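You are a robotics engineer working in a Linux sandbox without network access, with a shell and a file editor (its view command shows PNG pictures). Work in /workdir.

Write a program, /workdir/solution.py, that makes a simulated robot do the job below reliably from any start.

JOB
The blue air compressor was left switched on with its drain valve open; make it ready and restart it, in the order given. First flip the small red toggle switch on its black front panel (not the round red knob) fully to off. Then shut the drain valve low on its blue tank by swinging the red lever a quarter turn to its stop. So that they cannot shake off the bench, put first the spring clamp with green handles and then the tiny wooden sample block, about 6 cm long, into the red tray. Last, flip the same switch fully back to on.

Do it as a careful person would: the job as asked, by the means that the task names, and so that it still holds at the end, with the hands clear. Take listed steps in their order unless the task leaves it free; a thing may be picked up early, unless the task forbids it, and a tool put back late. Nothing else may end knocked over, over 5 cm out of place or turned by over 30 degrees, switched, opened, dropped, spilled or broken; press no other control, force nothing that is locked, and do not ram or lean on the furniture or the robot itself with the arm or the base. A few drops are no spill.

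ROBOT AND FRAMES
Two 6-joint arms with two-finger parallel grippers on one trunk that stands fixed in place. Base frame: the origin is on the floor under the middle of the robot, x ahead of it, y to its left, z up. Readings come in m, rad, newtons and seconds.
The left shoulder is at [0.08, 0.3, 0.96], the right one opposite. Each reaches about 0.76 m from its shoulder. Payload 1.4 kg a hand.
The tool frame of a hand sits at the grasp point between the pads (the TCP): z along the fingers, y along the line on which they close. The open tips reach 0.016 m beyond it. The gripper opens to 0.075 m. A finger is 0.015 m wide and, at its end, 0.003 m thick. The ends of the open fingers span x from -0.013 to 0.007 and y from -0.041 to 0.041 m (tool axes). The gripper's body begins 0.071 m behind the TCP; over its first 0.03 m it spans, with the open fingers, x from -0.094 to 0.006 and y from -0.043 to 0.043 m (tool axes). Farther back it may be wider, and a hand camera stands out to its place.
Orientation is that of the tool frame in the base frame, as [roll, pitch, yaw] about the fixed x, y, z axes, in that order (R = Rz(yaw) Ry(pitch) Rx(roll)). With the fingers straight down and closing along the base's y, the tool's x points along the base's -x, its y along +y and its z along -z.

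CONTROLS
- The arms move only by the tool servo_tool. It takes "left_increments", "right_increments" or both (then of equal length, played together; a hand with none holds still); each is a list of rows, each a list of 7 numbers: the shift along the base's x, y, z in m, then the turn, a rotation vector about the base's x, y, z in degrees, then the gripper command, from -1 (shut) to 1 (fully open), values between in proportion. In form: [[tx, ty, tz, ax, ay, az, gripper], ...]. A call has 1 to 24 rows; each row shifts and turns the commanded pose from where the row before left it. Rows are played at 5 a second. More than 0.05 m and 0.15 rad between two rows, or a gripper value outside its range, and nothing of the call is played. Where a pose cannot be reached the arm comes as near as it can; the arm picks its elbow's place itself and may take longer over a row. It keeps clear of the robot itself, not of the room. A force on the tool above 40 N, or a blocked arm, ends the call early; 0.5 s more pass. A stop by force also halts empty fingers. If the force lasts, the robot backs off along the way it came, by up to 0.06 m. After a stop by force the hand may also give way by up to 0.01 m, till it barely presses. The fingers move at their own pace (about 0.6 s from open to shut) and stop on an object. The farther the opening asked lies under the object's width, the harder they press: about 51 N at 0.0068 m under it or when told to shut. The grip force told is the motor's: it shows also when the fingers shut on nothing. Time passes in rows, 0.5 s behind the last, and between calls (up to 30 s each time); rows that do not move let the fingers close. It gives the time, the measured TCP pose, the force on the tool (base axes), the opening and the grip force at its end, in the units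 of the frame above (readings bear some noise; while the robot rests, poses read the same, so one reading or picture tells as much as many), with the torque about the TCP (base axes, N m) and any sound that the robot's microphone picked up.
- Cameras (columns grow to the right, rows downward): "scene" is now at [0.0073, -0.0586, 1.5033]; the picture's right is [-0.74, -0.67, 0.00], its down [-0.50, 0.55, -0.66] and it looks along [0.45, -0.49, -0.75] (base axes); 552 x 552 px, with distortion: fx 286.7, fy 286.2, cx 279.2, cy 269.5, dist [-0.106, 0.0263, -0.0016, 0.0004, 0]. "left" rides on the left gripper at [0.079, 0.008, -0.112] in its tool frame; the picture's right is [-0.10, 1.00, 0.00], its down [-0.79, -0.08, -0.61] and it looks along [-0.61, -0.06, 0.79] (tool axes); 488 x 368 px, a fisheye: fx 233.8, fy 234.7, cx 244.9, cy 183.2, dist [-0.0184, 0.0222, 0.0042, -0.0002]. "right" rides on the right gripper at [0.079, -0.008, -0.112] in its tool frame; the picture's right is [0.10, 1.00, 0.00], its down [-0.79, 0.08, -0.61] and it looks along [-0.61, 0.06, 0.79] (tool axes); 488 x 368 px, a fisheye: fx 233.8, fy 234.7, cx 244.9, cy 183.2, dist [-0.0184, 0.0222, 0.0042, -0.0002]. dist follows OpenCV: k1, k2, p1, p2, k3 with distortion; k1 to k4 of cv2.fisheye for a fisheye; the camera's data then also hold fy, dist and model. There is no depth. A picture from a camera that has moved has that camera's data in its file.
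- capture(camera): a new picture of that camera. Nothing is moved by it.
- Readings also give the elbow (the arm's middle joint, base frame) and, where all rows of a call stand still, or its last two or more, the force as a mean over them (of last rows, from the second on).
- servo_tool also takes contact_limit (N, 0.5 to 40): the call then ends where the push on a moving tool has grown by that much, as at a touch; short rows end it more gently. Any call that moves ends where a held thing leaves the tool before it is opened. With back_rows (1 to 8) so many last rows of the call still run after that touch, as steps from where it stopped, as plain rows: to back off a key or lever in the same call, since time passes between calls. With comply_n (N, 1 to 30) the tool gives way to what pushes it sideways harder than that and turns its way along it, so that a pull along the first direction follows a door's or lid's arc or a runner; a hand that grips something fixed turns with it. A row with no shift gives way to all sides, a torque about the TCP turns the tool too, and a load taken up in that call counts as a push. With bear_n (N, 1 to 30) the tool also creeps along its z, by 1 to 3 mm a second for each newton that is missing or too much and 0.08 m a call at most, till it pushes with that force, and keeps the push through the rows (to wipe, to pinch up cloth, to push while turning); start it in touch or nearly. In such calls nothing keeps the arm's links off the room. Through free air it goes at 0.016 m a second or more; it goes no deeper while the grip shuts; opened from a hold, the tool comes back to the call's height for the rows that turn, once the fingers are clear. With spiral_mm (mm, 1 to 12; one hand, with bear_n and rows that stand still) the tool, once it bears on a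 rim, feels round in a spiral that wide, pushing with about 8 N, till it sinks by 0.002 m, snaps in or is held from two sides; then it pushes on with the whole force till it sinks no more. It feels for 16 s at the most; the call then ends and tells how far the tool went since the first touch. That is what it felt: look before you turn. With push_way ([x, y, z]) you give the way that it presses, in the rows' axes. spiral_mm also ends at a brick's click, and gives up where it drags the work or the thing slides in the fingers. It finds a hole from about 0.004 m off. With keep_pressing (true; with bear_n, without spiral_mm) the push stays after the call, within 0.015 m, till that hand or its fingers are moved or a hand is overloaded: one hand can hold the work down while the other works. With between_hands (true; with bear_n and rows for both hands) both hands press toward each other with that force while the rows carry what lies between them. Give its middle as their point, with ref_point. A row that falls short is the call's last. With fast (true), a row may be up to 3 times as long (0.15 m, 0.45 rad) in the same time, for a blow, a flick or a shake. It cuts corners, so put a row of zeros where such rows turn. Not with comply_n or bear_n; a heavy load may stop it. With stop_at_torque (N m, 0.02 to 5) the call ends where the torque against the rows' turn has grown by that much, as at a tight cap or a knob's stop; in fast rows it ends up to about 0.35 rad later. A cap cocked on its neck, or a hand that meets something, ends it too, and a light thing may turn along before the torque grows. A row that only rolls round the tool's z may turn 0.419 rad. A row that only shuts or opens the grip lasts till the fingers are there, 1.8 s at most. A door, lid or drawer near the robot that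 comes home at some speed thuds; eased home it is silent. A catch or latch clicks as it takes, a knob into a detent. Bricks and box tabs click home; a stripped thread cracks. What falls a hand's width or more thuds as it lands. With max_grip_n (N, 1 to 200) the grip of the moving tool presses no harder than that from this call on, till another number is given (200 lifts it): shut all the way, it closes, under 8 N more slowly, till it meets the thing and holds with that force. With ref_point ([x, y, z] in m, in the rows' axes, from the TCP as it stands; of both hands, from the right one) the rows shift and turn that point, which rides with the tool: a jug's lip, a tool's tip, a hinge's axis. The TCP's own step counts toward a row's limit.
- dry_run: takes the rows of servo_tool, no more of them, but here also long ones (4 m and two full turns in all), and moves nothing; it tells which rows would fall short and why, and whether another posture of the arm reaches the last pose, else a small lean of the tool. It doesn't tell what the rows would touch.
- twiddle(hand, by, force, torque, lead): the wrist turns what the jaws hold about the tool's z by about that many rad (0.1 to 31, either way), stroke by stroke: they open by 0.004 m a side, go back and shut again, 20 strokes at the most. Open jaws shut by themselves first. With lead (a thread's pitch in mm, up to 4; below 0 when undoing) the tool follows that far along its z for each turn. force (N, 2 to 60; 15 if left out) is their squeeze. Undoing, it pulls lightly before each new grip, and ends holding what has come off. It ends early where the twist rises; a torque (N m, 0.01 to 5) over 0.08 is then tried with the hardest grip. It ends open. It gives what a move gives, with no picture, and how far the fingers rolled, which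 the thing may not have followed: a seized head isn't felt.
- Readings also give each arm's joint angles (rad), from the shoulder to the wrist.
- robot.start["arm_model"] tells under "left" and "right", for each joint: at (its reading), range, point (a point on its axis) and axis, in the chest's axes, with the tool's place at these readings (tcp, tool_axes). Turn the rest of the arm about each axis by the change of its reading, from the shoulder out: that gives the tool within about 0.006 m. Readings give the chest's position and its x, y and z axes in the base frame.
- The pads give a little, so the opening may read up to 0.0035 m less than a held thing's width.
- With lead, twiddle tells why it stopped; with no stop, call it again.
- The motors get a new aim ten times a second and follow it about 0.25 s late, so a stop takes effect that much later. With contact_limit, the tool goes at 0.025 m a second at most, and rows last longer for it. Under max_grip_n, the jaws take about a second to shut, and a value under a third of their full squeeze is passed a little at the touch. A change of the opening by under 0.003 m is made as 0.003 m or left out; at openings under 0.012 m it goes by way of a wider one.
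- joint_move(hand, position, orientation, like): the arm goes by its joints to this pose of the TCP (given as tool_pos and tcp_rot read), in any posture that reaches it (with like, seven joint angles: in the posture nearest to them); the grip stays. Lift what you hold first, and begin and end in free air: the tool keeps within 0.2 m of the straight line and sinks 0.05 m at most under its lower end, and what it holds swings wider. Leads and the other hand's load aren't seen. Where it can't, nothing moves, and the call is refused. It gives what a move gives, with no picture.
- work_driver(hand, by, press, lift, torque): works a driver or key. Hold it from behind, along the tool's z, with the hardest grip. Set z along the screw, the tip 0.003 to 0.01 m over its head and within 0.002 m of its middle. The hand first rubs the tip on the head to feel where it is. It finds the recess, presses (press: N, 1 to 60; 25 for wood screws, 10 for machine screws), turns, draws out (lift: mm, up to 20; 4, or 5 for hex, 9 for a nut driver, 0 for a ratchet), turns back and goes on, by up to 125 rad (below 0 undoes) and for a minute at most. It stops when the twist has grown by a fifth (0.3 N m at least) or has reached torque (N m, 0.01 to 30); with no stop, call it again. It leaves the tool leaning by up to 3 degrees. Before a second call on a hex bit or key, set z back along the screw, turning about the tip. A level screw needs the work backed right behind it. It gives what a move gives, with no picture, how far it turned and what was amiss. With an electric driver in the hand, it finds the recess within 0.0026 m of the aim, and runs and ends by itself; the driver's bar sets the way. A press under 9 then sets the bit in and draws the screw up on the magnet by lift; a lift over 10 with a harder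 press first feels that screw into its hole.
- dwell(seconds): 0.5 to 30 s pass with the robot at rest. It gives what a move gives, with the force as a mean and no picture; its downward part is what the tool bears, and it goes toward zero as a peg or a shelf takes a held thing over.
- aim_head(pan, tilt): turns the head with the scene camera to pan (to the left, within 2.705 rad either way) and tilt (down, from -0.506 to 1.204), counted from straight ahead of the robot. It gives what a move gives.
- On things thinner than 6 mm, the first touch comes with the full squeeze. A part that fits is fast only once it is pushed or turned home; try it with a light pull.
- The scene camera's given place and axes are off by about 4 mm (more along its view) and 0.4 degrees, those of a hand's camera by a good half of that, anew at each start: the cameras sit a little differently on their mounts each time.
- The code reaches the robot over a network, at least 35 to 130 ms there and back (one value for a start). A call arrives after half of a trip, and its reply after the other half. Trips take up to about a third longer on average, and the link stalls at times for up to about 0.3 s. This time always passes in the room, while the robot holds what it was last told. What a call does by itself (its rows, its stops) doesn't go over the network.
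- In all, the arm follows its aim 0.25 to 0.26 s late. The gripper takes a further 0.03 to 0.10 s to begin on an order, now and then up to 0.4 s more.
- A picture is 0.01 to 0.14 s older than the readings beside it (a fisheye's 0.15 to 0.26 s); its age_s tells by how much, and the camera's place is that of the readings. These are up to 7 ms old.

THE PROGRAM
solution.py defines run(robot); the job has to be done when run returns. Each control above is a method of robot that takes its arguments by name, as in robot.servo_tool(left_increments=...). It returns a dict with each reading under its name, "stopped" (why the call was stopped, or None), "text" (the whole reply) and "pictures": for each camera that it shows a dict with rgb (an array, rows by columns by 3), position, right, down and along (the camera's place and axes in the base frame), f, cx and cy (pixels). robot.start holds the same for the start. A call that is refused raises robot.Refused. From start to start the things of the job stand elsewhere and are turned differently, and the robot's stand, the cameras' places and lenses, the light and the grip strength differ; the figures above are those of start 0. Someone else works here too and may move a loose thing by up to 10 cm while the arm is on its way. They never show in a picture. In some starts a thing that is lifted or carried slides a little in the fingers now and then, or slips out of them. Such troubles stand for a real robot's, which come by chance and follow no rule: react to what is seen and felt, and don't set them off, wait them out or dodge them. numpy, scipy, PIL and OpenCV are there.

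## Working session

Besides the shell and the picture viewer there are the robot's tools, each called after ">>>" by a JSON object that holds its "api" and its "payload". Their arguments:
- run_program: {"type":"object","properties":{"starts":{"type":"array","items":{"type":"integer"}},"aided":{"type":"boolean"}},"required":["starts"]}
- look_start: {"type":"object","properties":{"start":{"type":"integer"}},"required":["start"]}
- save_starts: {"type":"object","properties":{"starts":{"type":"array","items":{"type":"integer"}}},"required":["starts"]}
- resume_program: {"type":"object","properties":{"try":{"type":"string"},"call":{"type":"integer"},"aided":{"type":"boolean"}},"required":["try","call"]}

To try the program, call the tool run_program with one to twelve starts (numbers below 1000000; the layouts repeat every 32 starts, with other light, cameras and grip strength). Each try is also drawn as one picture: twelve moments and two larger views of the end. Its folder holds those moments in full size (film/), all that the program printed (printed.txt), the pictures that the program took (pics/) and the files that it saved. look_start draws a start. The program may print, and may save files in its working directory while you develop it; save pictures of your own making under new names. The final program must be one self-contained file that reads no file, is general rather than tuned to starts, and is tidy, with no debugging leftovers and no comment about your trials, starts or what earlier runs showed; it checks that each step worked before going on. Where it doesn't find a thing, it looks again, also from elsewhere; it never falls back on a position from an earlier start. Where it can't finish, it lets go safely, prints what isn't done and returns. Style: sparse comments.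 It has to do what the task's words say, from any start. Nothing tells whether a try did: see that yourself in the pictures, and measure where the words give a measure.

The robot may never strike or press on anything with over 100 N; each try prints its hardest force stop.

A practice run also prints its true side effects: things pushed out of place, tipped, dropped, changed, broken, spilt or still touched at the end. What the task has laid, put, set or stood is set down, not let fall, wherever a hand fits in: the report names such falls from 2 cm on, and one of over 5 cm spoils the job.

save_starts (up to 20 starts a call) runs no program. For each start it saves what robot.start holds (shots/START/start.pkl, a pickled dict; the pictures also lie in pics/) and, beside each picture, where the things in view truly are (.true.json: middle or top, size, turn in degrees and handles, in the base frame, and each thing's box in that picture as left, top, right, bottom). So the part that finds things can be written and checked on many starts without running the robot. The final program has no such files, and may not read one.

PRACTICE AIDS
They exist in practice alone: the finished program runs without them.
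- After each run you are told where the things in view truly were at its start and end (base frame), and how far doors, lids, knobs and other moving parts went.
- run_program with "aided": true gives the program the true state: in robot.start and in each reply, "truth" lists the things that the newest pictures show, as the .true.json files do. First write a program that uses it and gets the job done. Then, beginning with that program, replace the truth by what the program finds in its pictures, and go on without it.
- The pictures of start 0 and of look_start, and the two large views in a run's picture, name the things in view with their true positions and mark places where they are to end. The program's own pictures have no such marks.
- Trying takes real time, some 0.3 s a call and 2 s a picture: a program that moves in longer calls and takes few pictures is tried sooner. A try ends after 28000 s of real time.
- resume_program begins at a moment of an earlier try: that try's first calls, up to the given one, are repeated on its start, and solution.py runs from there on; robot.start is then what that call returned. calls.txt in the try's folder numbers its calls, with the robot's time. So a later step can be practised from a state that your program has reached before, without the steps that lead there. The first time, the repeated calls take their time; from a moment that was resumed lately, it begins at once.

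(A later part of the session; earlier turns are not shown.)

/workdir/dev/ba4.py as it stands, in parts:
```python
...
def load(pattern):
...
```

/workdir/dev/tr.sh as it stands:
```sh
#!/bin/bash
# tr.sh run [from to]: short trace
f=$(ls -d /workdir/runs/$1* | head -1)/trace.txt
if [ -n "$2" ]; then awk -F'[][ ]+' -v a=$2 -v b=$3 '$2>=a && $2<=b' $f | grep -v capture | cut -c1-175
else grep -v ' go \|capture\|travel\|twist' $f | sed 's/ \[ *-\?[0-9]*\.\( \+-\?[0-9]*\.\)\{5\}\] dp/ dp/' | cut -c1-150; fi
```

>>> {"api": "run_program", "payload": {"starts": [7,25,30,12,9,26,10,1], "aided": true}}

```text
start 7: the program ran to its end; ended at 348 s after 213 calls; force stops 0; side effects: none; picture: runs/015_start7/film.png
truly, at the start (base frame, m): compressor switch middle [0.637, 0.609, 1.064], turned to 24.0 degrees (shut -24.0, open 24.0); tank drain valve middle [0.621, 0.634, 0.951], turned to 90.0 degrees (shut 0.0, open 90.0); spring clamp middle [0.385, 0.482, 0.89], turned 44.0 degrees; reject tray middle [0.603, 0.398, 0.91], turned 135.0 degrees; oak sample middle [0.468, 0.252, 0.889], turned 141.0 degrees; spring clamp handle middle [0.419, 0.459, 0.89], turned to -0.0 degrees (shut 0.0, open 38.0); nailer safety nose middle [0.624, 0.211, 0.906], slid to -0.0 (shut 0.0, open 0.006); pulls drawer middle [0.662, 0.347, 0.761], slid to 0.0 (shut 0.0, open 0.328); newel block middle [0.269, 0.693, 0.924], turned 35.0 degrees; nailer magazine middle [0.714, 0.289, 0.904], slid to 0.0 (shut 0.0, open 0.11)
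truly, at the end (base frame, m): compressor switch middle [0.637, 0.609, 1.064], turned to 24.0 degrees (shut -24.0, open 24.0); tank drain valve middle [0.634, 0.621, 0.931], turned to -0.0 degrees (shut 0.0, open 90.0); spring clamp middle [0.601, 0.417, 0.894], turned -46.0 degrees; reject tray middle [0.603, 0.398, 0.91], turned 135.0 degrees; oak sample middle [0.666, 0.35, 0.893], turned 60.0 degrees; vise jaw middle [-0.092, 0.757, 0.955], slid to 0.0493 (shut 0.0, open 0.1); newel block middle [0.269, 0.693, 0.924], turned 35.0 degrees; vise screw middle [-0.118, 0.685, 0.888], turned to 3547.5 degrees (shut 0.0, open 7200.0)
truly, parts that move: compressor switch turns from -24 (shut) to 24 (open) degrees: 24 at the start, -24 to 24 on the way, 24 at the end; tank drain valve turns from 0 (shut) to 90 (open) degrees: 90 at the start, 0 to 90 on the way, -0 at the end; spring clamp handle turns from 0 (shut) to 38 (open) degrees: -0 at the start, -0 to -0 on the way, -0 at the end; nailer safety nose slides from 0 (shut) to 6 (open) mm: -0 at the start, -0 to -0 on the way, -0 at the end; pulls drawer slides from 0 (shut) to 328 (open) mm: 0 at the start, 0 to 0 on the way, 0 at the end; nailer magazine slides from 0 (shut) to 110 (open) mm: 0 at the start, 0 to 0 on the way, 0 at the end; air regulator knob turns from -90 (shut) to 90 (open) degrees: 45 at the start, 45 to 45 on the way, 45 at the end; vise jaw slides from 0 (shut) to 100 (open) mm: 49.3 at the start, 49.3 to 49.3 on the way, 49.3 at the end
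Done: switch off
Done: drain valve shut
Done: clamp into the tray
Trying again: the block is out of reach
Trying again: the block is out of reach
Done: block into the tray
Done: switch on

start 25: the program ran to its end; ended at 347 s after 239 calls; force stops 0; side effects: none; picture: runs/015_start25/film.png
truly, at the start (base frame, m): compressor switch middle [0.731, 0.03, 1.064], turned to 24.0 degrees (shut -24.0, open 24.0); tank drain valve middle [0.737, 0.06, 0.951], turned to 90.0 degrees (shut 0.0, open 90.0); spring clamp middle [0.499, 0.142, 0.89], turned -26.0 degrees; reject tray middle [0.558, -0.095, 0.91], turned 90.0 degrees; oak sample middle [0.356, 0.04, 0.889], turned 118.0 degrees; nailer safety nose middle [0.44, -0.242, 0.906], slid to -0.0 (shut 0.0, open 0.006); brad nailer middle [0.537, -0.345, 0.906], turned 90.0 degrees; newel block middle [0.53, 0.35, 0.924], turned -10.0 degrees; nailer magazine middle [0.56, -0.251, 0.904], slid to 0.0 (shut 0.0, open 0.11); spring clamp handle middle [0.489, 0.103, 0.89], turned to -0.0 degrees (shut 0.0, open 38.0); pulls drawer middle [0.564, -0.173, 0.761], slid to 0.0 (shut 0.0, open 0.328); hinges drawer middle [0.564, 0.443, 0.761], slid to 0.0 (shut 0.0, open 0.328); nailer magazine catch middle [0.625, -0.236, 0.906], turned to -0.0 degrees (shut 0.0, open 14.0); niche back middle [0.43, -0.7, 0.886], turned -93.0 degrees
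truly, at the end (base frame, m): compressor switch middle [0.731, 0.03, 1.064], turned to 24.0 degrees (shut -24.0, open 24.0); tank drain valve middle [0.738, 0.04, 0.931], turned to -0.0 degrees (shut 0.0, open 90.0); spring clamp middle [0.563, -0.076, 0.894], turned -89.0 degrees; reject tray middle [0.562, -0.095, 0.91], turned 90.0 degrees; oak sample middle [0.593, -0.127, 0.893], turned 90.0 degrees; vise jaw middle [0.32, 0.65, 0.955], slid to 0.0493 (shut 0.0, open 0.1); vise screw middle [0.251, 0.618, 0.888], turned to 3547.5 degrees (shut 0.0, open 7200.0); nailer trigger middle [0.494, -0.365, 0.906], slid to -0.0 (shut 0.0, open 0.006); brad nailer middle [0.537, -0.345, 0.906], turned 90.0 degrees; nailer safety nose middle [0.44, -0.242, 0.906], slid to -0.0 (shut 0.0, open 0.006); newel block middle [0.53, 0.35, 0.924], turned -10.0 degrees; niche back middle [0.43, -0.7, 0.886], turned -93.0 degrees; nailer magazine middle [0.56, -0.251, 0.904], slid to 0.0 (shut 0.0, open 0.11); nailer magazine catch middle [0.625, -0.236, 0.906], turned to -0.0 degrees (shut 0.0, open 14.0); staple gun lever middle [0.631, -0.754, 1.004], turned to -0.0 degrees (shut 0.0, open 24.0)
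truly, parts that move: compressor switch turns from -24 (shut) to 24 (open) degrees: 24 at the start, -24 to 24 on the way, 24 at the end; tank drain valve turns from 0 (shut) to 90 (open) degrees: 90 at the start, -0 to 90 on the way, -0 at the end; nailer safety nose slides from 0 (shut) to 6 (open) mm: -0 at the start, -0 to -0 on the way, -0 at the end; nailer magazine slides from 0 (shut) to 110 (open) mm: 0 at the start, 0 to 0 on the way, 0 at the end; spring clamp handle turns from 0 (shut) to 38 (open) degrees: -0 at the start, -0 to -0 on the way, -0 at the end; pulls drawer slides from 0 (shut) to 328 (open) mm: 0 at the start, 0 to 0 on the way, 0 at the end; hinges drawer slides from 0 (shut) to 328 (open) mm: 0 at the start, 0 to 0 on the way, 0 at the end; nailer magazine catch turns from 0 (shut) to 14 (open) degrees: -0 at the start, -0 to -0 on the way, -0 at the end
Done: switch off
Done: drain valve shut
Done: clamp into the tray
Done: block into the tray
Done: switch on

start 30: the program ran to its end; ended at 313 s after 201 calls; force stops 0; side effects: none; picture: runs/015_start30/film.png
truly, at the start (base frame, m): compressor switch middle [0.731, -0.02, 1.064], turned to 24.0 degrees (shut -24.0, open 24.0); tank drain valve middle [0.737, 0.01, 0.951], turned to 90.0 degrees (shut 0.0, open 90.0); spring clamp middle [0.557, 0.177, 0.89], turned -26.0 degrees; reject tray middle [0.545, -0.132, 0.91], turned 98.0 degrees; oak sample middle [0.405, -0.158, 0.889], turned 73.0 degrees; nailer safety nose middle [0.44, -0.292, 0.906], slid to -0.0 (shut 0.0, open 0.006); brad nailer middle [0.537, -0.395, 0.906], turned 90.0 degrees; newel block middle [0.53, 0.3, 0.924], turned -10.0 degrees; nailer magazine middle [0.56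, -0.301, 0.904], slid to 0.0 (shut 0.0, open 0.11); vise screw middle [0.251, 0.568, 0.888], turned to 3547.5 degrees (shut 0.0, open 7200.0); spring clamp handle middle [0.547, 0.138, 0.89], turned to -0.0 degrees (shut 0.0, open 38.0); pulls drawer middle [0.564, -0.223, 0.761], slid to 0.0 (shut 0.0, open 0.328); hinges drawer middle [0.564, 0.393, 0.761], slid to 0.0 (shut 0.0, open 0.328); vise jaw middle [0.32, 0.6, 0.955], slid to 0.0493 (shut 0.0, open 0.1); nailer magazine catch middle [0.625, -0.286, 0.906], turned to -0.0 degrees (shut 0.0, open 14.0)
truly, at the end (base frame, m): compressor switch middle [0.731, -0.02, 1.064], turned to 23.6 degrees (shut -24.0, open 24.0); tank drain valve middle [0.738, -0.01, 0.931], turned to -0.0 degrees (shut 0.0, open 90.0); spring clamp middle [0.542, -0.127, 0.894], turned 83.0 degrees; reject tray middle [0.546, -0.132, 0.91], turned 98.0 degrees; oak sample middle [0.496, -0.091, 0.893], turned 95.0 degrees; vise jaw middle [0.32, 0.6, 0.955], slid to 0.0493 (shut 0.0, open 0.1); vise screw middle [0.251, 0.568, 0.888], turned to 3547.5 degrees (shut 0.0, open 7200.0); nailer trigger middle [0.494, -0.415, 0.906], slid to -0.0 (shut 0.0, open 0.006); brad nailer middle [0.537, -0.395, 0.906], turned 90.0 degrees; nailer safety nose middle [0.44, -0.292, 0.906], slid to -0.0 (shut 0.0, open 0.006); nailer magazine middle [0.56, -0.301, 0.904], slid to 0.0 (shut 0.0, open 0.11); newel block middle [0.53, 0.3, 0.924], turned -10.0 degrees; niche back middle [0.43, -0.75, 0.886], turned -93.0 degrees; nailer magazine catch middle [0.625, -0.286, 0.906], turned to -0.0 degrees (shut 0.0, open 14.0)
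truly, parts that move: compressor switch turns from -24 (shut) to 24 (open) degrees: 24 at the start, -24 to 24 on the way, 23.6 at the end; tank drain valve turns from 0 (shut) to 90 (open) degrees: 90 at the start, -0 to 90 on the way, -0 at the end; nailer safety nose slides from 0 (shut) to 6 (open) mm: -0 at the start, -0 to -0 on the way, -0 at the end; nailer magazine slides from 0 (shut) to 110 (open) mm: 0 at the start, 0 to 0 on the way, 0 at the end; vise screw turns from 0 (shut) to 7200 (open) degrees: 3547.5 at the start, 3547.5 to 3547.5 on the way, 3547.5 at the end; spring clamp handle turns from 0 (shut) to 38 (open) degrees: -0 at the start, -0 to -0 on the way, -0 at the end; pulls drawer slides from 0 (shut) to 328 (open) mm: 0 at the start, 0 to 0 on the way, 0 at the end; hinges drawer slides from 0 (shut) to 328 (open) mm: 0 at the start, 0 to 0 on the way, 0 at the end
Done: switch off
Done: drain valve shut
Done: clamp into the tray
Done: block into the tray
Done: switch on

start 12: the program ran to its end; ended at 260 s after 177 calls; force stops 0; side effects: none; picture: runs/015_start12/film.png
truly, at the start (base frame, m): compressor switch middle [0.637, 0.609, 1.064], turned to 24.0 degrees (shut -24.0, open 24.0); tank drain valve middle [0.621, 0.634, 0.951], turned to 90.0 degrees (shut 0.0, open 90.0); spring clamp middle [0.301, 0.554, 0.89], turned -138.0 degrees; reject tray middle [0.603, 0.398, 0.91], turned 135.0 degrees; nailer safety nose middle [0.624, 0.211, 0.906], slid to -0.0 (shut 0.0, open 0.006); pulls drawer middle [0.662, 0.347, 0.761], slid to 0.0 (shut 0.0, open 0.328); newel block middle [0.269, 0.693, 0.924], turned 35.0 degrees; nailer magazine middle [0.714, 0.289, 0.904], slid to 0.0 (shut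 0.0, open 0.11)
truly, at the end (base frame, m): compressor switch middle [0.637, 0.609, 1.064], turned to 24.0 degrees (shut -24.0, open 24.0); tank drain valve middle [0.634, 0.621, 0.931], turned to -0.0 degrees (shut 0.0, open 90.0); spring clamp middle [0.597, 0.41, 0.894], turned 134.0 degrees; reject tray middle [0.603, 0.398, 0.91], turned 135.0 degrees; oak sample middle [0.551, 0.396, 0.893], turned -46.0 degrees; vise jaw middle [-0.092, 0.757, 0.955], slid to 0.0493 (shut 0.0, open 0.1); vise screw middle [-0.118, 0.685, 0.888], turned to 3547.5 degrees (shut 0.0, open 7200.0); newel block middle [0.269, 0.693, 0.924], turned 35.0 degrees
truly, parts that move: compressor switch turns from -24 (shut) to 24 (open) degrees: 24 at the start, -24 to 24 on the way, 24 at the end; tank drain valve turns from 0 (shut) to 90 (open) degrees: 90 at the start, -0 to 90 on the way, -0 at the end; nailer safety nose slides from 0 (shut) to 6 (open) mm: -0 at the start, -0 to -0 on the way, -0 at the end; pulls drawer slides from 0 (shut) to 328 (open) mm: 0 at the start, 0 to 0 on the way, 0 at the end; nailer magazine slides from 0 (shut) to 110 (open) mm: 0 at the start, 0 to 0 on the way, 0 at the end; air regulator knob turns from -90 (shut) to 90 (open) degrees: 45 at the start, 45 to 45 on the way, 45 at the end; safety valve ring slides from 0 (shut) to 8 (open) mm: -0 at the start, -0 to -0 on the way, -0 at the end; hinges drawer slides from 0 (shut) to 328 (open) mm: 0 at the start, 0 to 0 on the way, 0 at the end
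Done: switch off
Done: drain valve shut
Done: clamp into the tray
Done: block into the tray
Done: switch on

start 9: the program ran to its end; ended at 259 s after 175 calls; force stops 0; side effects: none; picture: runs/015_start9/film.png
truly, at the start (base frame, m): compressor switch middle [0.731, -0.07, 1.064], turned to 24.0 degrees (shut -24.0, open 24.0); tank drain valve middle [0.737, -0.04, 0.951], turned to 90.0 degrees (shut 0.0, open 90.0); spring clamp middle [0.495, 0.056, 0.89], turned -124.0 degrees; reject tray middle [0.558, -0.195, 0.91], turned 90.0 degrees; oak sample middle [0.361, -0.164, 0.889], turned -140.0 degrees; vise screw middle [0.251, 0.518, 0.888], turned to 3547.5 degrees (shut 0.0, open 7200.0); newel block middle [0.53, 0.25, 0.924], turned -10.0 degrees; brad nailer middle [0.537, -0.445, 0.906], turned 90.0 degrees; nailer magazine middle [0.56, -0.351, 0.904], slid to 0.0 (shut 0.0, open 0.11); vise jaw middle [0.32, 0.55, 0.955], slid to 0.0493 (shut 0.0, open 0.1); spring clamp handle middle [0.458, 0.071, 0.89], turned to -0.0 degrees (shut 0.0, open 38.0); pulls drawer middle [0.564, -0.273, 0.761], slid to 0.0 (shut 0.0, open 0.328); hinges drawer middle [0.564, 0.343, 0.761], slid to 0.0 (shut 0.0, open 0.328)
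truly, at the end (base frame, m): compressor switch middle [0.731, -0.07, 1.064], turned to 24.0 degrees (shut -24.0, open 24.0); tank drain valve middle [0.738, -0.06, 0.931], turned to -0.0 degrees (shut 0.0, open 90.0); spring clamp middle [0.555, -0.182, 0.894], turned -87.0 degrees; reject tray middle [0.551, -0.2, 0.91], turned 91.0 degrees; oak sample middle [0.595, -0.237, 0.893], turned -89.0 degrees; vise jaw middle [0.32, 0.55, 0.955], slid to 0.0493 (shut 0.0, open 0.1); nailer trigger middle [0.494, -0.465, 0.906], slid to -0.0 (shut 0.0, open 0.006); brad nailer middle [0.537, -0.445, 0.906], turned 90.0 degrees; vise screw middle [0.251, 0.518, 0.888], turned to 3547.5 degrees (shut 0.0, open 7200.0); newel block middle [0.53, 0.25, 0.924], turned -10.0 degrees; nailer magazine middle [0.56, -0.351, 0.904], slid to 0.0 (shut 0.0, open 0.11); niche back middle [0.43, -0.8, 0.886], turned -93.0 degrees; nailer magazine catch middle [0.625, -0.336, 0.906], turned to -0.0 degrees (shut 0.0, open 14.0)
truly, parts that move: compressor switch turns from -24 (shut) to 24 (open) degrees: 24 at the start, -24 to 24 on the way, 24 at the end; tank drain valve turns from 0 (shut) to 90 (open) degrees: 90 at the start, -0 to 90 on the way, -0 at the end; vise screw turns from 0 (shut) to 7200 (open) degrees: 3547.5 at the start, 3547.5 to 3547.5 on the way, 3547.5 at the end; nailer magazine slides from 0 (shut) to 110 (open) mm: 0 at the start, 0 to 0 on the way, 0 at the end; vise jaw slides from 0 (shut) to 100 (open) mm: 49.3 at the start, 49.3 to 49.3 on the way, 49.3 at the end; spring clamp handle turns from 0 (shut) to 38 (open) degrees: -0 at the start, -0 to -0 on the way, -0 at the end; pulls drawer slides from 0 (shut) to 328 (open) mm: 0 at the start,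 0 to 0 on the way, 0 at the end; hinges drawer slides from 0 (shut) to 328 (open) mm: 0 at the start, 0 to 0 on the way, 0 at the end
Done: switch off
Done: drain valve shut
Done: clamp into the tray
Done: block into the tray
Done: switch on

start 26: the program ran to its end; ended at 452 s after 284 calls; force stops 0; side effects: none; picture: runs/015_start26/film.png
truly, at the start (base frame, m): compressor switch middle [0.731, 0.13, 1.064], turned to 24.0 degrees (shut -24.0, open 24.0); tank drain valve middle [0.737, 0.16, 0.951], turned to 90.0 degrees (shut 0.0, open 90.0); spring clamp middle [0.446, 0.373, 0.89], turned -5.0 degrees; reject tray middle [0.558, 0.005, 0.91], turned 90.0 degrees; oak sample middle [0.524, 0.211, 0.889], turned 58.0 degrees; spring clamp handle middle [0.451, 0.333, 0.89], turned to -0.0 degrees (shut 0.0, open 38.0); nailer trigger middle [0.494, -0.265, 0.906], slid to -0.0 (shut 0.0, open 0.006); brad nailer middle [0.537, -0.245, 0.906], turned 90.0 degrees; nailer safety nose middle [0.44, -0.142, 0.906], slid to -0.0 (shut 0.0, open 0.006); newel block middle [0.53, 0.45, 0.924], turned -10.0 degrees; nailer magazine middle [0.56, -0.151, 0.904], slid to 0.0 (shut 0.0, open 0.11); niche back middle [0.43, -0.6, 0.886], turned -93.0 degrees; nailer magazine catch middle [0.625, -0.136, 0.906], turned to -0.0 degrees (shut 0.0, open 14.0); pulls drawer middle [0.564, -0.073, 0.761], slid to 0.0 (shut 0.0, open 0.328); hinges drawer middle [0.564, 0.543, 0.761], slid to 0.0 (shut 0.0, open 0.328)
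truly, at the end (base frame, m): compressor switch middle [0.732, 0.13, 1.064], turned to 24.0 degrees (shut -24.0, open 24.0); tank drain valve middle [0.738, 0.14, 0.931], turned to -0.0 degrees (shut 0.0, open 90.0); spring clamp middle [0.531, 0.021, 0.894], turned 108.0 degrees; reject tray middle [0.558, 0.005, 0.91], turned 90.0 degrees; oak sample middle [0.604, 0.064, 0.893], turned -61.0 degrees; vise jaw middle [0.32, 0.75, 0.955], slid to 0.0493 (shut 0.0, open 0.1); vise screw middle [0.251, 0.718, 0.888], turned to 3547.5 degrees (shut 0.0, open 7200.0); niche back middle [0.43, -0.6, 0.886], turned -93.0 degrees; brad nailer middle [0.537, -0.245, 0.906], turned 90.0 degrees; nailer trigger middle [0.494, -0.265, 0.906], slid to -0.0 (shut 0.0, open 0.006); staple gun lever middle [0.631, -0.654, 1.004], turned to -0.0 degrees (shut 0.0, open 24.0); newel block middle [0.53, 0.45, 0.924], turned -10.0 degrees; staple gun middle [0.63, -0.658, 0.927], turned -100.0 degrees; nailer safety nose middle [0.44, -0.142, 0.906], slid to -0.0 (shut 0.0, open 0.006)
truly, parts that move: compressor switch turns from -24 (shut) to 24 (open) degrees: 24 at the start, -24 to 24 on the way, 24 at the end; tank drain valve turns from 0 (shut) to 90 (open) degrees: 90 at the start, 0 to 90 on the way, -0 at the end; spring clamp handle turns from 0 (shut) to 38 (open) degrees: -0 at the start, -0 to -0 on the way, -0 at the end; nailer trigger slides from 0 (shut) to 6 (open) mm: -0 at the start, -0 to -0 on the way, -0 at the end; nailer safety nose slides from 0 (shut) to 6 (open) mm: -0 at the start, -0 to -0 on the way, -0 at the end; nailer magazine slides from 0 (shut) to 110 (open) mm: 0 at the start, 0 to 0 on the way, 0 at the end; nailer magazine catch turns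 from 0 (shut) to 14 (open) degrees: -0 at the start, -0 to -0 on the way, -0 at the end; pulls drawer slides from 0 (shut) to 328 (open) mm: 0 at the start, 0 to 0 on the way, 0 at the end
Done: switch off
Done: drain valve shut
Done: clamp into the tray
Trying again: the block is out of reach
Trying again: the block is out of reach
Trying again: the block is out of reach
Trying again: the block is out of reach
Trying again: the block is out of reach
Trying again: the block is out of reach
Trying again: the block is out of reach
Trying again: the block is out of reach
Trying again: the block is out of reach
Trying again: the block is out of reach
Trouble: the block did not get into the tray
Trying again: no room for the block in the tray
Done: block into the tray
Done: switch on

start 10: the program ran to its end; ended at 301 s after 204 calls; force stops 0; side effects: none; picture: runs/015_start10/film.png
truly, at the start (base frame, m): tank drain valve middle [0.634, -0.621, 0.951], turned to 90.0 degrees (shut 0.0, open 90.0); spring clamp middle [0.476, -0.359, 0.89], turned 40.0 degrees; reject tray middle [0.398, -0.603, 0.91], turned 45.0 degrees; oak sample middle [0.304, -0.508, 0.889], turned 171.0 degrees; spring clamp handle middle [0.508, -0.384, 0.89], turned to -0.0 degrees (shut 0.0, open 38.0); vise screw middle [0.685, 0.118, 0.888], turned to 3547.5 degrees (shut 0.0, open 7200.0); pulls drawer middle [0.347, -0.662, 0.761], slid to 0.0 (shut 0.0, open 0.328); newel block middle [0.693, -0.269, 0.924], turned -55.0 degrees; nailer magazine middle [0.289, -0.714, 0.904], slid to 0.0 (shut 0.0, open 0.11); vise jaw middle [0.757, 0.092, 0.955], slid to 0.0493 (shut 0.0, open 0.1)
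truly, at the end (base frame, m): tank drain valve middle [0.621, -0.634, 0.931], turned to -0.0 degrees (shut 0.0, open 90.0); spring clamp middle [0.38, -0.609, 0.894], turned 44.0 degrees; reject tray middle [0.398, -0.603, 0.91], turned 45.0 degrees; oak sample middle [0.4, -0.546, 0.893], turned 45.0 degrees; nailer safety nose middle [0.211, -0.624, 0.906], slid to -0.0 (shut 0.0, open 0.006); brad nailer middle [0.206, -0.765, 0.906], turned 45.0 degrees; nailer magazine middle [0.289, -0.714, 0.904], slid to 0.0 (shut 0.0, open 0.11); nailer magazine catch middle [0.345, -0.751, 0.906], turned to -0.0 degrees (shut 0.0, open 14.0); spring clamp handle middle [0.414, -0.631, 0.894], turned to -0.0 degrees (shut 0.0, open 38.0); vise screw middle [0.685, 0.118, 0.888], turned to 3547.5 degrees (shut 0.0, open 7200.0)
truly, parts that move: tank drain valve turns from 0 (shut) to 90 (open) degrees: 90 at the start, -0 to 90 on the way, -0 at the end; spring clamp handle turns from 0 (shut) to 38 (open) degrees: -0 at the start, -0 to -0 on the way, -0 at the end; vise screw turns from 0 (shut) to 7200 (open) degrees: 3547.5 at the start, 3547.5 to 3547.5 on the way, 3547.5 at the end; pulls drawer slides from 0 (shut) to 328 (open) mm: 0 at the start, 0 to 0 on the way, 0 at the end; nailer magazine slides from 0 (shut) to 110 (open) mm: 0 at the start, 0 to 0 on the way, 0 at the end; vise jaw slides from 0 (shut) to 100 (open) mm: 49.3 at the start, 49.3 to 49.3 on the way, 49.3 at the end; air regulator knob turns from -90 (shut) to 90 (open) degrees: 45 at the start, 45 to 45 on the way, 45 at the end; safety valve ring slides from 0 (shut) to 8 (open) mm: -0 at the start, -0 to -0 on the way, -0 at the end
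Done: switch off
Done: drain valve shut
Done: clamp into the tray
Done: block into the tray
Done: switch on

start 1: the program ran to its end; ended at 329 s after 206 calls; force stops 0; side effects: none; picture: runs/015_start1/film.png
truly, at the start (base frame, m): compressor switch middle [0.731, 0.13, 1.064], turned to 24.0 degrees (shut -24.0, open 24.0); tank drain valve middle [0.737, 0.16, 0.951], turned to 90.0 degrees (shut 0.0, open 90.0); spring clamp middle [0.504, 0.248, 0.89], turned 156.0 degrees; reject tray middle [0.558, 0.005, 0.91], turned 90.0 degrees; oak sample middle [0.386, 0.098, 0.889], turned -127.0 degrees; nailer trigger middle [0.494, -0.265, 0.906], slid to -0.0 (shut 0.0, open 0.006); brad nailer middle [0.537, -0.245, 0.906], turned 90.0 degrees; nailer safety nose middle [0.44, -0.142, 0.906], slid to -0.0 (shut 0.0, open 0.006); spring clamp handle middle [0.513, 0.287, 0.89], turned to -0.0 degrees (shut 0.0, open 38.0); newel block middle [0.53, 0.45, 0.924], turned -10.0 degrees; nailer magazine middle [0.56, -0.151, 0.904], slid to 0.0 (shut 0.0, open 0.11); niche back middle [0.43, -0.6, 0.886], turned -93.0 degrees; nailer magazine catch middle [0.625, -0.136, 0.906], turned to -0.0 degrees (shut 0.0, open 14.0); pulls drawer middle [0.564, -0.073, 0.761], slid to 0.0 (shut 0.0, open 0.328); hinges drawer middle [0.564, 0.543, 0.761], slid to 0.0 (shut 0.0, open 0.328)
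truly, at the end (base frame, m): compressor switch middle [0.731, 0.13, 1.064], turned to 24.0 degrees (shut -24.0, open 24.0); tank drain valve middle [0.738, 0.14, 0.931], turned to -0.0 degrees (shut 0.0, open 90.0); spring clamp middle [0.538, 0.021, 0.894], turned 105.0 degrees; reject tray middle [0.558, 0.005, 0.91], turned 90.0 degrees; oak sample middle [0.507, -0.049, 0.893], turned 91.0 degrees; vise jaw middle [0.32, 0.75, 0.955], slid to 0.0493 (shut 0.0, open 0.1); vise screw middle [0.251, 0.718, 0.888], turned to 3547.5 degrees (shut 0.0, open 7200.0); brad nailer middle [0.537, -0.245, 0.906], turned 90.0 degrees; nailer trigger middle [0.494, -0.265, 0.906], slid to -0.0 (shut 0.0, open 0.006); niche back middle [0.43, -0.6, 0.886], turned -93.0 degrees; staple gun lever middle [0.631, -0.654, 1.004], turned to -0.0 degrees (shut 0.0, open 24.0); nailer safety nose middle [0.44, -0.142, 0.906], slid to -0.0 (shut 0.0, open 0.006); newel block middle [0.53, 0.45, 0.924], turned -10.0 degrees; nailer magazine middle [0.56, -0.151, 0.904], slid to 0.0 (shut 0.0, open 0.11); staple gun middle [0.63, -0.658, 0.927], turned -100.0 degrees
truly, parts that move: compressor switch turns from -24 (shut) to 24 (open) degrees: 24 at the start, -24 to 24 on the way, 24 at the end; tank drain valve turns from 0 (shut) to 90 (open) degrees: 90 at the start, -0 to 90 on the way, -0 at the end; nailer trigger slides from 0 (shut) to 6 (open) mm: -0 at the start, -0 to -0 on the way, -0 at the end; nailer safety nose slides from 0 (shut) to 6 (open) mm: -0 at the start, -0 to -0 on the way, -0 at the end; spring clamp handle turns from 0 (shut) to 38 (open) degrees: -0 at the start, -0 to -0 on the way, -0 at the end; nailer magazine slides from 0 (shut) to 110 (open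) mm: 0 at the start, 0 to 0 on the way, 0 at the end; nailer magazine catch turns from 0 (shut) to 14 (open) degrees: -0 at the start, -0 to -0 on the way, -0 at the end; pulls drawer slides from 0 (shut) to 328 (open) mm: 0 at the start, 0 to 0 on the way, 0 at the end
Done: switch off
Done: drain valve shut
Done: clamp into the tray
Done: block into the tray
Done: switch on
```

```bash
cd /workdir; dev/tr.sh 015_start26 | grep -v 'panel\|pinched\|timber' | cut -c1-135 | awk 'NR<26 || NR>44'
```

```text
[ 11  22.8] spot tray [1. 0. 0. 0.] off 3 3 -1
[ 11  22.8] spot clamp [0.94 0.   0.   0.  ] off -1 7 -0
[ 11  22.8] spot block [0.87 0.87 0.6  0.  ] off 4 5 -1
[ 11  22.8] stroke switch left from 24: cost 1.02 ypr [  0.   2. -90.] sw 0 lead 22 turn 17 open 0.037 gaps [ 2. 30. 64.]
[ 29  56.4]    ! servo_tool {'heard': 'click'} None
[ 31  58.8] pressed [-2. 26. 16. 66. -3. 10.] [-2.5  0.   4.9]
[ 36  63.7] stroke valve left from 88: cost 4.36 ypr [ -10.    8. -106.] sw 0 lead 73 turn 40 open 0.071 gaps [ 5. 12. 14.]
[ 59  89.9] stroke valve left from 51: cost 2.99 ypr [ -10.   12. -100.] sw 0 lead 43 turn 29 open 0.071 gaps [ 3. 15. 24.]
[ 85 122.5] spot tray [1. 0. 0. 0.] off 3 3 -0
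[ 85 122.5] spot clamp [0.93 0.   0.   0.  ] off -1 7 -0
[ 85 122.5] carry clamp left cost 5.92 pick 0.20 lay inf (best 3.40) lean 0 width 0.041  RELAY
[ 88 135.8] look clamp left 0.97 marks 6 dp [-3.  3. -5.] change [-3. -5.  0.] off -4 2 0
[ 91 138.9] look clamp left 0.99 marks 6 dp [-1.  4. -5.] change [-0. -0. -0.] off -5 2 -0
[ 99 148.0] gripped clamp 0.0411 [-0.  0.  2.] [ 4.1  0.  -0.4]
[100 149.9] lifted clamp 0.0411
[106 160.9] down 0.0411 [ 2. -2.  3.] [-4.7  2.8  3.4]
[111 166.1] look clamp left 0.99 marks 6 dp [ 0.  3. -6.] change [-0.  2. -2.] off -1 5 -0
[111 166.1] carry clamp left cost 3.92 pick 0.51 lay 3.40 (best 3.40) lean -32 width 0.041  
[115 178.3] look clamp left 1.10 marks 6 dp [-3.  7. -7.] change [1. 0. 1.] off 1 5 1
[119 183.1] look clamp left 0.82 marks 5 dp [-1.  7. -9.] change [55. 56. 28.] off 1 7 -0
[122 187.9] look clamp left 1.09 marks 5 dp [  0.   6. -10.] change [1. 2. 0.] off 3 8 -0
[125 190.8] look clamp left 1.08 marks 0 dp [-1.  6. -7.] change [ 1.  0. -0.] off 4 9 -1
[132 199.1] gripped clamp 0.0428 [-1.  0. -2.] [ 0.1 -0.8  2. ]
[133 201.3]    ! servo_tool {'stopped in row 6 (left hand)': 'the held thing left the tool; the commanded pose is now the measured one'
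[133 201.3] STOPPED stopped in row 6 (left hand): the held thing left the tool; the commanded pose is now the measured one
[175 283.6] lookout left 0.12 [-0.46  0.75  0.48  1.48 -0.3   1.36]
[178 287.4] look block left 1.12 marks 6 dp [ 10.  11. -10.] change [0. 0. 0.] off 4 3 1
[178 287.4] lookout left 0.12 [-0.46  0.75  0.48  1.48 -0.3   1.36]
[181 291.0] look block left 1.13 marks 6 dp [ 10.  11. -10.] change [ 0. -0.  0.] off 4 3 1
[181 291.0] lookout left 0.12 [-0.46  0.75  0.48  1.48 -0.3   1.36]
[184 294.7] look block left 1.14 marks 6 dp [10. 11. -9.] change [-0.  0.  0.] off 4 3 1
[184 294.7] lookout left 0.12 [-0.46  0.75  0.48  1.48 -0.3   1.36]
[187 298.4] look block left 1.13 marks 6 dp [ 10.  11. -10.] change [-0. -0.  0.] off 4 2 1
[187 298.4] lookout left 0.12 [-0.46  0.75  0.48  1.48 -0.3   1.36]
[190 302.2] look block left 1.12 marks 6 dp [ 10.  11. -10.] change [0. 0. 0.] off 4 3 1
[190 302.2] lookout left 0.12 [-0.46  0.75  0.48  1.48 -0.3   1.36]
[193 305.9] look block left 1.13 marks 6 dp [ 10.  11. -10.] change [-0. -0. -0.] off 4 3 1
[193 305.9] lookout left 0.12 [-0.46  0.75  0.48  1.48 -0.3   1.36]
[196 309.6] look block left 1.13 marks 6 dp [10. 10. -9.] change [-0.  0.  0.] off 4 3 1
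[196 309.6] lookout left 0.12 [-0.46  0.74  0.48  1.48 -0.3   1.36]
[199 313.6] look block left 1.13 marks 6 dp [10. 10. -9.] change [ 0. -0.  0.] off 5 3 1
[207 326.5] spot tray [1. 0. 0. 0.] off 3 3 -0
[207 326.5] spot clamp [0.79 0.   0.   0.  ] off 6 3 4
[207 326.5] spot block [0.86 0.86 0.61 0.  ] off 4 5 -0
[210 335.8] spot tray [1. 0. 0. 0.] off 3 3 -0
[210 335.8] spot block [0.89 0.88 0.6  0.  ] off 5 5 -0
[210 335.8] carry block left cost 7.74 pick 0.94 lay 6.80 (best 4.24) lean -32 width 0.059  
[213 345.6] look block left 1.12 marks 6 dp [ 6.  9. -6.] change [-0. -1.  0.] off 4 4 0
[216 348.9] look block left 1.08 marks 6 dp [ 6. 10. -6.] change [ 0. -0.  0.] off 5 3 0
[220 354.0] gripped block 0.0592 [-1. -1. -2.] [-2.   0.9  0. ]
[221 356.0] lifted block 0.0592
[221 356.0] berth [-0.044 -0.055  0.   ] 6.78
[224 360.4] look tray left 1.11 marks 5 dp [  9.  12. -13.] change [-1. -0.  0.] off 2 3 -0
[226 361.7] look clamp left 0.78 marks 6 dp [  9.  12. -13.] change [-5. -2. -4.] off 1 1 0
[234 377.3] spot tray [1. 0. 0. 0.] off 3 3 -0
[234 377.3] spot block [0.86 0.86 0.6  0.  ] off 5 4 -0
[234 377.3] carry block left cost 7.33 pick 1.35 lay 5.99 (best 5.43) lean -40 width 0.029  
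[237 387.9] look block left 1.05 marks 5 dp [ 5. 10. -8.] change [ 1.  2. -0.] off 6 6 -0
[240 391.2] look block left 0.99 marks 5 dp [ 3. 10. -8.] change [-1.  0. -0.] off 5 6 -1
[245 397.2] gripped block 0.0292 [ 2. -1.  2.] [-2.8  1.6  0.6]
[246 398.9] lifted block 0.0292
[246 398.9] berth [0.044 0.055 3.665] 5.99
[249 404.8] look tray left 1.03 marks 5 dp [ 9.  9. -7.] change [3. 4. 1.] off 6 7 0
[251 406.2] look clamp NOT SEEN 0.15
[251 406.2] berth [0.044 0.055 3.665] 6.00
[255 413.2] down 0.0292 [ 1. -1. -3.] [ 4.1 -0.7  2. ]
[260 418.3] look block left 1.15 marks 5 dp [  9.   8. -11.] change [ 3.  1. -0.] off 7 5 1
[260 418.3] stroke switch left from -24: cost 1.02 ypr [  0.  -2. -90.] sw 0 lead 22 turn 17 open 0.037 gaps [  2.  62. 113.]
[276 439.2]    ! servo_tool {'heard': 'click'} None
[278 441.3] pressed [ -2. -22. -22. -47.  -1. -12.] [-5.2  2.  -4.7]
```

```bash
cd /workdir; cat > dev/t36.py <<'EOF'
# when did things move in a run
import pickle,sys,glob,numpy as np
for d in sorted(glob.glob('/workdir/runs/%s*'%sys.argv[1])):
    log=pickle.load(open(d+'/log.pkl','rb')); last={}; out=[]
    for n,(name,kw,r) in enumerate(log):
        for t in r.get('truth') or []:
            k=t['name']
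            if k in ('reject tray','newel block','brad nailer','tank drain valve'):
                c=np.array(t.get('pivot') if k=='tank drain valve' else t['centre'])
                if k in last and np.abs(c-last[k][1]).max()>0.0015: out.append('%s %d..%d %s'%(k,last[k][0],n+1,np.round((c-last[k][1])*1000)))
                last[k]=(n+1,c)
            if k=='compressor switch':
                if last.get(k)!=t['now']: out.append('sw@%d %s'%(n+1,t['now']))
                last[k]=t['now']
    print(d[14:],'; '.join(out))
EOF
python dev/t36.py 015; dev/tr.sh 015_start30 178 200
```

```text
015_start1 sw@1 24.0; sw@3 23.9; sw@22 3.2; sw@23 -2.1; sw@24 -8.3; sw@25 -14.4; sw@27 -24.0; sw@192 -3.4; sw@193 1.9; sw@194 8.1; sw@195 14.0; sw@197 24.0; sw@198 23.7; sw@199 24.0
015_start10 sw@12 23.9; sw@19 1.0; sw@20 -4.0; sw@21 -9.9; sw@22 -9.8; sw@23 -24.0; sw@191 -2.6; sw@192 2.4; sw@193 8.2; sw@194 14.1; sw@196 24.0; sw@197 23.3; sw@198 24.0
015_start12 sw@1 24.0; sw@3 23.9; sw@23 3.3; sw@24 -2.2; sw@25 -8.2; sw@26 -14.1; sw@28 -24.0; sw@164 -3.0; sw@165 3.0; sw@166 9.0; sw@167 14.4; sw@169 24.0
015_start25 sw@1 24.0; sw@3 23.9; sw@21 3.1; sw@22 -2.3; sw@23 -8.6; sw@24 -14.8; sw@26 -24.0; reject tray 174..175 [4. 0. 0.]; sw@225 -2.9; sw@226 3.1; sw@227 8.9; sw@228 14.7; sw@230 24.0; sw@231 23.3; sw@232 24.0
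015_start26 sw@1 24.0; sw@3 23.9; sw@24 3.6; sw@25 -1.9; sw@26 -7.9; sw@27 -14.2; sw@29 -24.0; sw@271 -3.1; sw@272 1.8; sw@273 8.0; sw@274 14.0; sw@276 24.0; sw@277 23.5; sw@278 24.0
015_start30 sw@1 24.0; sw@3 23.9; sw@24 2.9; sw@25 -2.6; sw@26 -8.9; sw@27 -14.8; sw@29 -24.0; sw@188 -1.6; sw@189 4.1; sw@190 9.8; sw@191 9.9; sw@192 23.7; sw@193 23.3; sw@194 23.4; sw@196 23.5; sw@201 23.6
015_start7 sw@1 24.0; sw@3 23.9; sw@19 2.7; sw@20 -3.2; sw@21 -8.9; sw@22 -14.5; sw@24 -24.0; sw@200 -2.9; sw@201 2.7; sw@202 8.2; sw@203 13.8; sw@204 13.9; sw@205 24.0
015_start9 sw@1 24.0; sw@3 23.9; sw@22 2.2; sw@23 -3.3; sw@24 -8.8; sw@26 -24.0; reject tray 80..81 [-6. -5.  0.]; sw@161 -3.9; sw@162 1.2; sw@163 6.9; sw@164 12.9; sw@166 24.0; sw@167 23.0; sw@168 24.0
[179 286.0]   go l 0 [-0.9 -1.  -0.4] 0.2 deg moved [-1235.  1331.  -649.  -915.  -567. -1568.] lag [-2. 14. -5. -0. -2. -3.]
[181 287.1] panel left [ -7. -29.  33. -11. -24. -31.] dp [-6.  3.  8.] angles [-21.6  -0.3] true -24.0 -0.0 [0.9 1.  1.  1.  0.  0.1 0.7] [1. 1.]
[182 288.5]   go l 0 [-0.7 -0.4 -0.1] 0.5 deg moved [  42.   82. -183.   78.   55.    8.] lag [  5.  14. -11.  12.   5.   4.]
[184 289.6] panel left [-10. -22.  28. -19. -27. -24.] dp [-5. -0.  8.] angles [-23.1  -0.8] true -24.0 -0.0 [0.9 1.  1.  1.  0.  0.4 0.6] [1. 1.]
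[185 290.9]   go l 0 [ 0.8  0.7 -0.8] 0.3 deg moved [ 12.  -2. -12.  30.  20.  -2.] lag [  2. -16.  -7.   6.   1.  -6.]
[186 292.6]   go l 0 [ 0.1 -0.5 -1.5] 0.1 deg moved [  22.  129. -238.  107.   22.   -4.] lag [ 3. 11. -7.  9.  1. -5.]
[187 293.5]   go l 0 [ 0.1 -0.4 -0.1] 0.2 deg moved [ 0. -2. -4.  8.  0. -0.] lag [  4. -15.  -3.   3.   1.  -4.]
[188 294.7] pinched 0.0068 force [-1.2 -0.8  1.2]
[189 295.7]   twist -0.015 width 0.0068 lag [  0. -14. -11.   8.   6. -10.] [-14.    6.6  -2.8]
[190 296.7]   twist 0.015 width 0.007 lag [  2.  16. -10.  10.  10.  -9.] [-9.   3.8 -1.3]
[192 298.7]    ! servo_tool {'heard': 'click'} None
[193 299.7]   go l 0 [ 2.  -1.3 -0.3] 0.9 deg moved [ -5. -34.  76. -58.  -2.   0.] lag [ -4. -25.  12.   4.  -5.  -3.]
[194 300.9] pressed [ -2. -25. -27. -43.  -4. -12.] [ 7.3 -4.6 -0.5]
[196 303.3]   go l 0 [ 0.8 -0.7  4.4] 0.4 deg moved [ -40. -231.  386. -158.  -39.   -1.] lag [ -4. -22.  23. -11.  -2. -10.]
[197 304.5]   go l 0 [-0.4  0.  -6.8] 0.7 deg moved [  -7.   25.  234. -399.  -13.   95.] lag [ -4.   9.  14. -11.  -6.   4.]
[199 305.6] panel left [ -7. -16.  23. -28. -30. -26.] dp [-4.  2.  8.] angles [26.8  0.8] true 23.5 -0.0 [1.  1.  1.  1.  0.  0.6 0.6] [1. 1.]
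[199 305.6]  travel left 4 cost 0.28 margin 0.015
```

```bash
cd /workdir
dev/tr.sh 015_start26 125 172 | grep -v ' go \|travel' | cut -c1-150; dev/tr.sh 015_start9 76 84;  dev/tr.sh 015_start25 168 178; python - <<'EOF'
import pickle,numpy as np
log=pickle.load(open('runs/015_start26/log.pkl','rb'))
for n in range(128,140):
    for t in log[n][2].get('truth') or []:
        if t['name']=='spring clamp': print(n+1,log[n][0],t['centre'],t['yaw'],log[n][2].get('left_tool_pos'),log[n][2].get('left_width'))
print(log[132][2]['text'][:600])
EOF
```

```text
[125 190.8] look clamp left 1.08 marks 0 [ 29.  29. -28.  24.  41.  59.] dp [-1.  6. -7.] change [ 1.  0. -0.] off 4 9 -1
[132 199.1] gripped clamp 0.0428 [-1.  0. -2.] [ 0.1 -0.8  2. ]
[133 201.3]    ! servo_tool {'stopped in row 6 (left hand)': 'the held thing left the tool; the commanded pose is now the measured one'} stopped in ro
[133 201.3] STOPPED stopped in row 6 (left hand): the held thing left the tool; the commanded pose is now the measured one
[133 201.3] lifted clamp 0.0
[138 208.1] spot tray [1. 0. 0. 0.] off 3 3 -0
[138 208.1] spot clamp [0.93 0.   0.   0.  ] off 5 7 -1
[138 208.1] carry clamp left cost 4.64 pick 0.86 lay 3.78 (best 3.78) lean -32 width 0.041  
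[141 221.2] look clamp left 1.09 marks 5 [ 35.  37. -33.  30.  42.  58.] dp [ 1.  7. -9.] change [-1.  1.  1.] off 4 8 0
[144 225.3] look clamp left 1.11 marks 5 [ 34.  39. -40.  32.  44.  61.] dp [ 1.  7. -8.] change [ 1.  1. -0.] off 5 9 0
[148 230.8] gripped clamp 0.0425 [-0. -1. -0.] [-0.7  0.5  0.8]
[149 232.8] lifted clamp 0.0425
[149 232.8] berth [0.    0.033 0.262] 4.74
[153 242.7] look tray left 1.10 marks 0 [ 32.  40. -40.  31.  44.  59.] dp [ 7.  9. -7.] change [-0.  1. -1.] off 3 4 -1
[153 242.7] berth [-0.01   0.033  0.262] 5.01
[159 252.8] down 0.0415 [ 1. -1.  3.] [-11.9   2.9  -0.3]
[164 258.7] look clamp left 1.11 marks 6 [ 38.  40. -40.  38.  54.  58.] dp [ 7. 10. -8.] change [3. 3. 3.] off 5 6 -1
[168 266.7] spot tray [1. 0. 0. 0.] off 3 3 -1
[168 266.7] spot block [0.84 0.84 0.6  0.  ] off 4 5 -1
[168 266.7] lookout left 0.26 [-0.46  0.74  0.49  1.48 -0.3   1.36]
[172 279.8] look block left 1.13 marks 6 [ 40.  37. -48.  27.  55.  51.] dp [ 9. 10. -9.] change [ 0. -2.  1.] off 4 3 0
[172 279.8] lookout left 0.12 [-0.46  0.75  0.48  1.48 -0.3   1.36]
[ 76 107.2]   twist 0.052 width 0.0148 lag [ -2. -15. -10.  17. -11.  48.] [14.7  8.5 -0.2]
[ 77 108.2]   twist 0.091 width 0.0148 lag [ -3. -15. -11.  10.  -4.  86.] [7.2 4.7 0. ]
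[ 78 109.1]   twist 0.139 width 0.0155 lag [ -5. -16.  -5.   1.  -4. 134.] [11.9  5.8  0.3]
[ 81 112.5]   go r 0 [ 0.2 -0.  -2.3] 0.6 deg moved [  41. -222.  392. -154.   37.   26.] lag [  4. -15.   6.  -8.   6.   3.]
[ 82 113.8]   go r 0 [-1.  -1.5 -5.3] 0.8 deg moved [  46.   -4.   11.  -55.   60. -129.] lag [  5. -15.  -7.  -9.   9.  -5.]
[ 84 114.9] panel right [  1.  -3.  -2.  17.  -1. -14.] dp [-0.  0.  0.] angles [-26.2  -0.4] true -24.0 -0.0 [1.  1.  1.  0.9 0.9 0.7 0.7] [1. 1.]
[ 84 114.9]  travel right 3 cost 1.68 margin 0.000
[168 241.0] look tray right 1.08 marks 0 [ 4.  9.  5.  6.  9. 14.] dp [-2.  0. -7.] change [-4. -5.  1.] off 2 1 1
[168 241.0] berth [-0.022  0.011  3.142] 2.61
[168 241.0]  travel right 4 cost 0.57 margin 0.000
[169 246.8]   go r 0 [ 2.4  1.1 -3.3] 0.4 deg moved [ 213.  191. -139.  -57.   33.  220.] lag [ -2.  -6.  17. -11.  -6.  -5.]
[170 247.8]   go r 1 [ 1.5 -0.2 -8. ] 0.8 deg moved [-2. -3. 22. -9.  1. -3.] lag [ -4. -33.  15.  -5. -13.  -8.]
[171 249.0]   go r 2 [-2.4 -1.4 -0.2] 0.4 deg moved [ -2. -30.  25.  -3.  -5.   2.] lag [ -3. -17. -12.   6. -14. -13.]
[172 250.5]   go r 0 [-1.1  0.1 -1.4] 0.4 deg moved [  0. 122. -14.   5.  -6. -12.] lag [ -3.  16. -25.  10. -10.  -6.]
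[173 251.5]   go r 0 [ 0.2 -0.4 -1.4] 0.2 deg moved [  0.   8. -16.   7.   6.   4.] lag [ -2.  12. -22.   7.  -2.   4.]
[174 252.8]   go r 0 [-0.5 -0.1 -0.3] 0.4 deg moved [  1.  63. -10.   9.  -1.   5.] lag [ -3.   5.  12. -10.  -3.   2.]
[174 252.8] down 0.0413 [-1. -0. -5.] [-12.7  -4.6  -2.5]
[176 255.5]   go r 0 [ 0.2  1.  -2.2] 0.2 deg moved [   2. -166.   18.  -16.    3.    5.] lag [ -4. -13. -10.   8.  -2.  -3.]
[176 255.5]  travel right 2 cost 0.05 margin 0.017
[177 256.6]   go r 0 [-0.6 -0.4  0.8] 0.1 deg moved [ -3. -36. -20.  21.  -4.  -7.] lag [ -4. -14.  -7.   3.  -9.  -4.]
129 servo_tool [0.493, 0.307, 0.89] -93.0 [0.4738, 0.2794, 0.9145] 0.069
130 servo_tool [0.493, 0.307, 0.89] -93.0 [0.4754, 0.2789, 0.9142] 0.069
131 servo_tool [0.493, 0.307, 0.89] -93.0 [0.4726, 0.2801, 0.9104] 0.069
132 servo_tool [0.495, 0.307, 0.89] -93.0 [0.4723, 0.2796, 0.9099] 0.0428
133 servo_tool [0.5, 0.3, 0.89] -102.0 [0.4743, 0.2792, 0.9873] 0.0
134 joint_move [0.5, 0.3, 0.89] -102.0 [0.4742, 0.2792, 0.9873] 0.0
135 servo_tool [0.5, 0.3, 0.89] -102.0 [0.2597, 0.5873, 1.1802] 0.0
136 aim_head [0.5, 0.3, 0.89] -102.0 [0.2595, 0.5874, 1.1801] 0.0
137 dwell [0.5, 0.3, 0.89] -102.0 [0.2594, 0.5874, 1.1801] 0.0
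138 capture [0.5, 0.3, 0.89] -102.0 None None
139 servo_tool [0.5, 0.3, 0.89] -102.0 [0.4686, 0.2452, 1.0097] 0.0687
140 dwell [0.5, 0.3, 0.89] -102.0 [0.4687, 0.2452, 1.0097] 0.0687
t: 201.3
left_tool_pos: [0.4743, 0.2792, 0.9873]
left_tcp_rot: [-2.679, 0.536, -1.454]
left_ft_force: [0.6, -0.4, -0.3]
left_torque: [0.02, -0.05, 0.03]
left_width: 0.0
left_gripper_force: 44.6
left_joint angles: [0.192, 0.204, 0.0, 1.653, 0.927, 2.178, 1.637]
left_elbow: [0.132, 0.2862, 1.2191]
right_tool_pos: [0.373, -0.4654, 1.1763]
right_tcp_rot: [3.14, 1.356, 2.648]
right_ft_force: [0.0, 0.3, -0.9]
right_torque: [0.0, -0.01, -0.01]
right_width: 0.0751
right_gripper_force: 0.0
right_joint angles: [-0.482, -0.517, 0.0, 2.002, 0.302, 1.581, 0.002]
right_elbow: [-0.0382, -0.2491, 1.19]
left j
```

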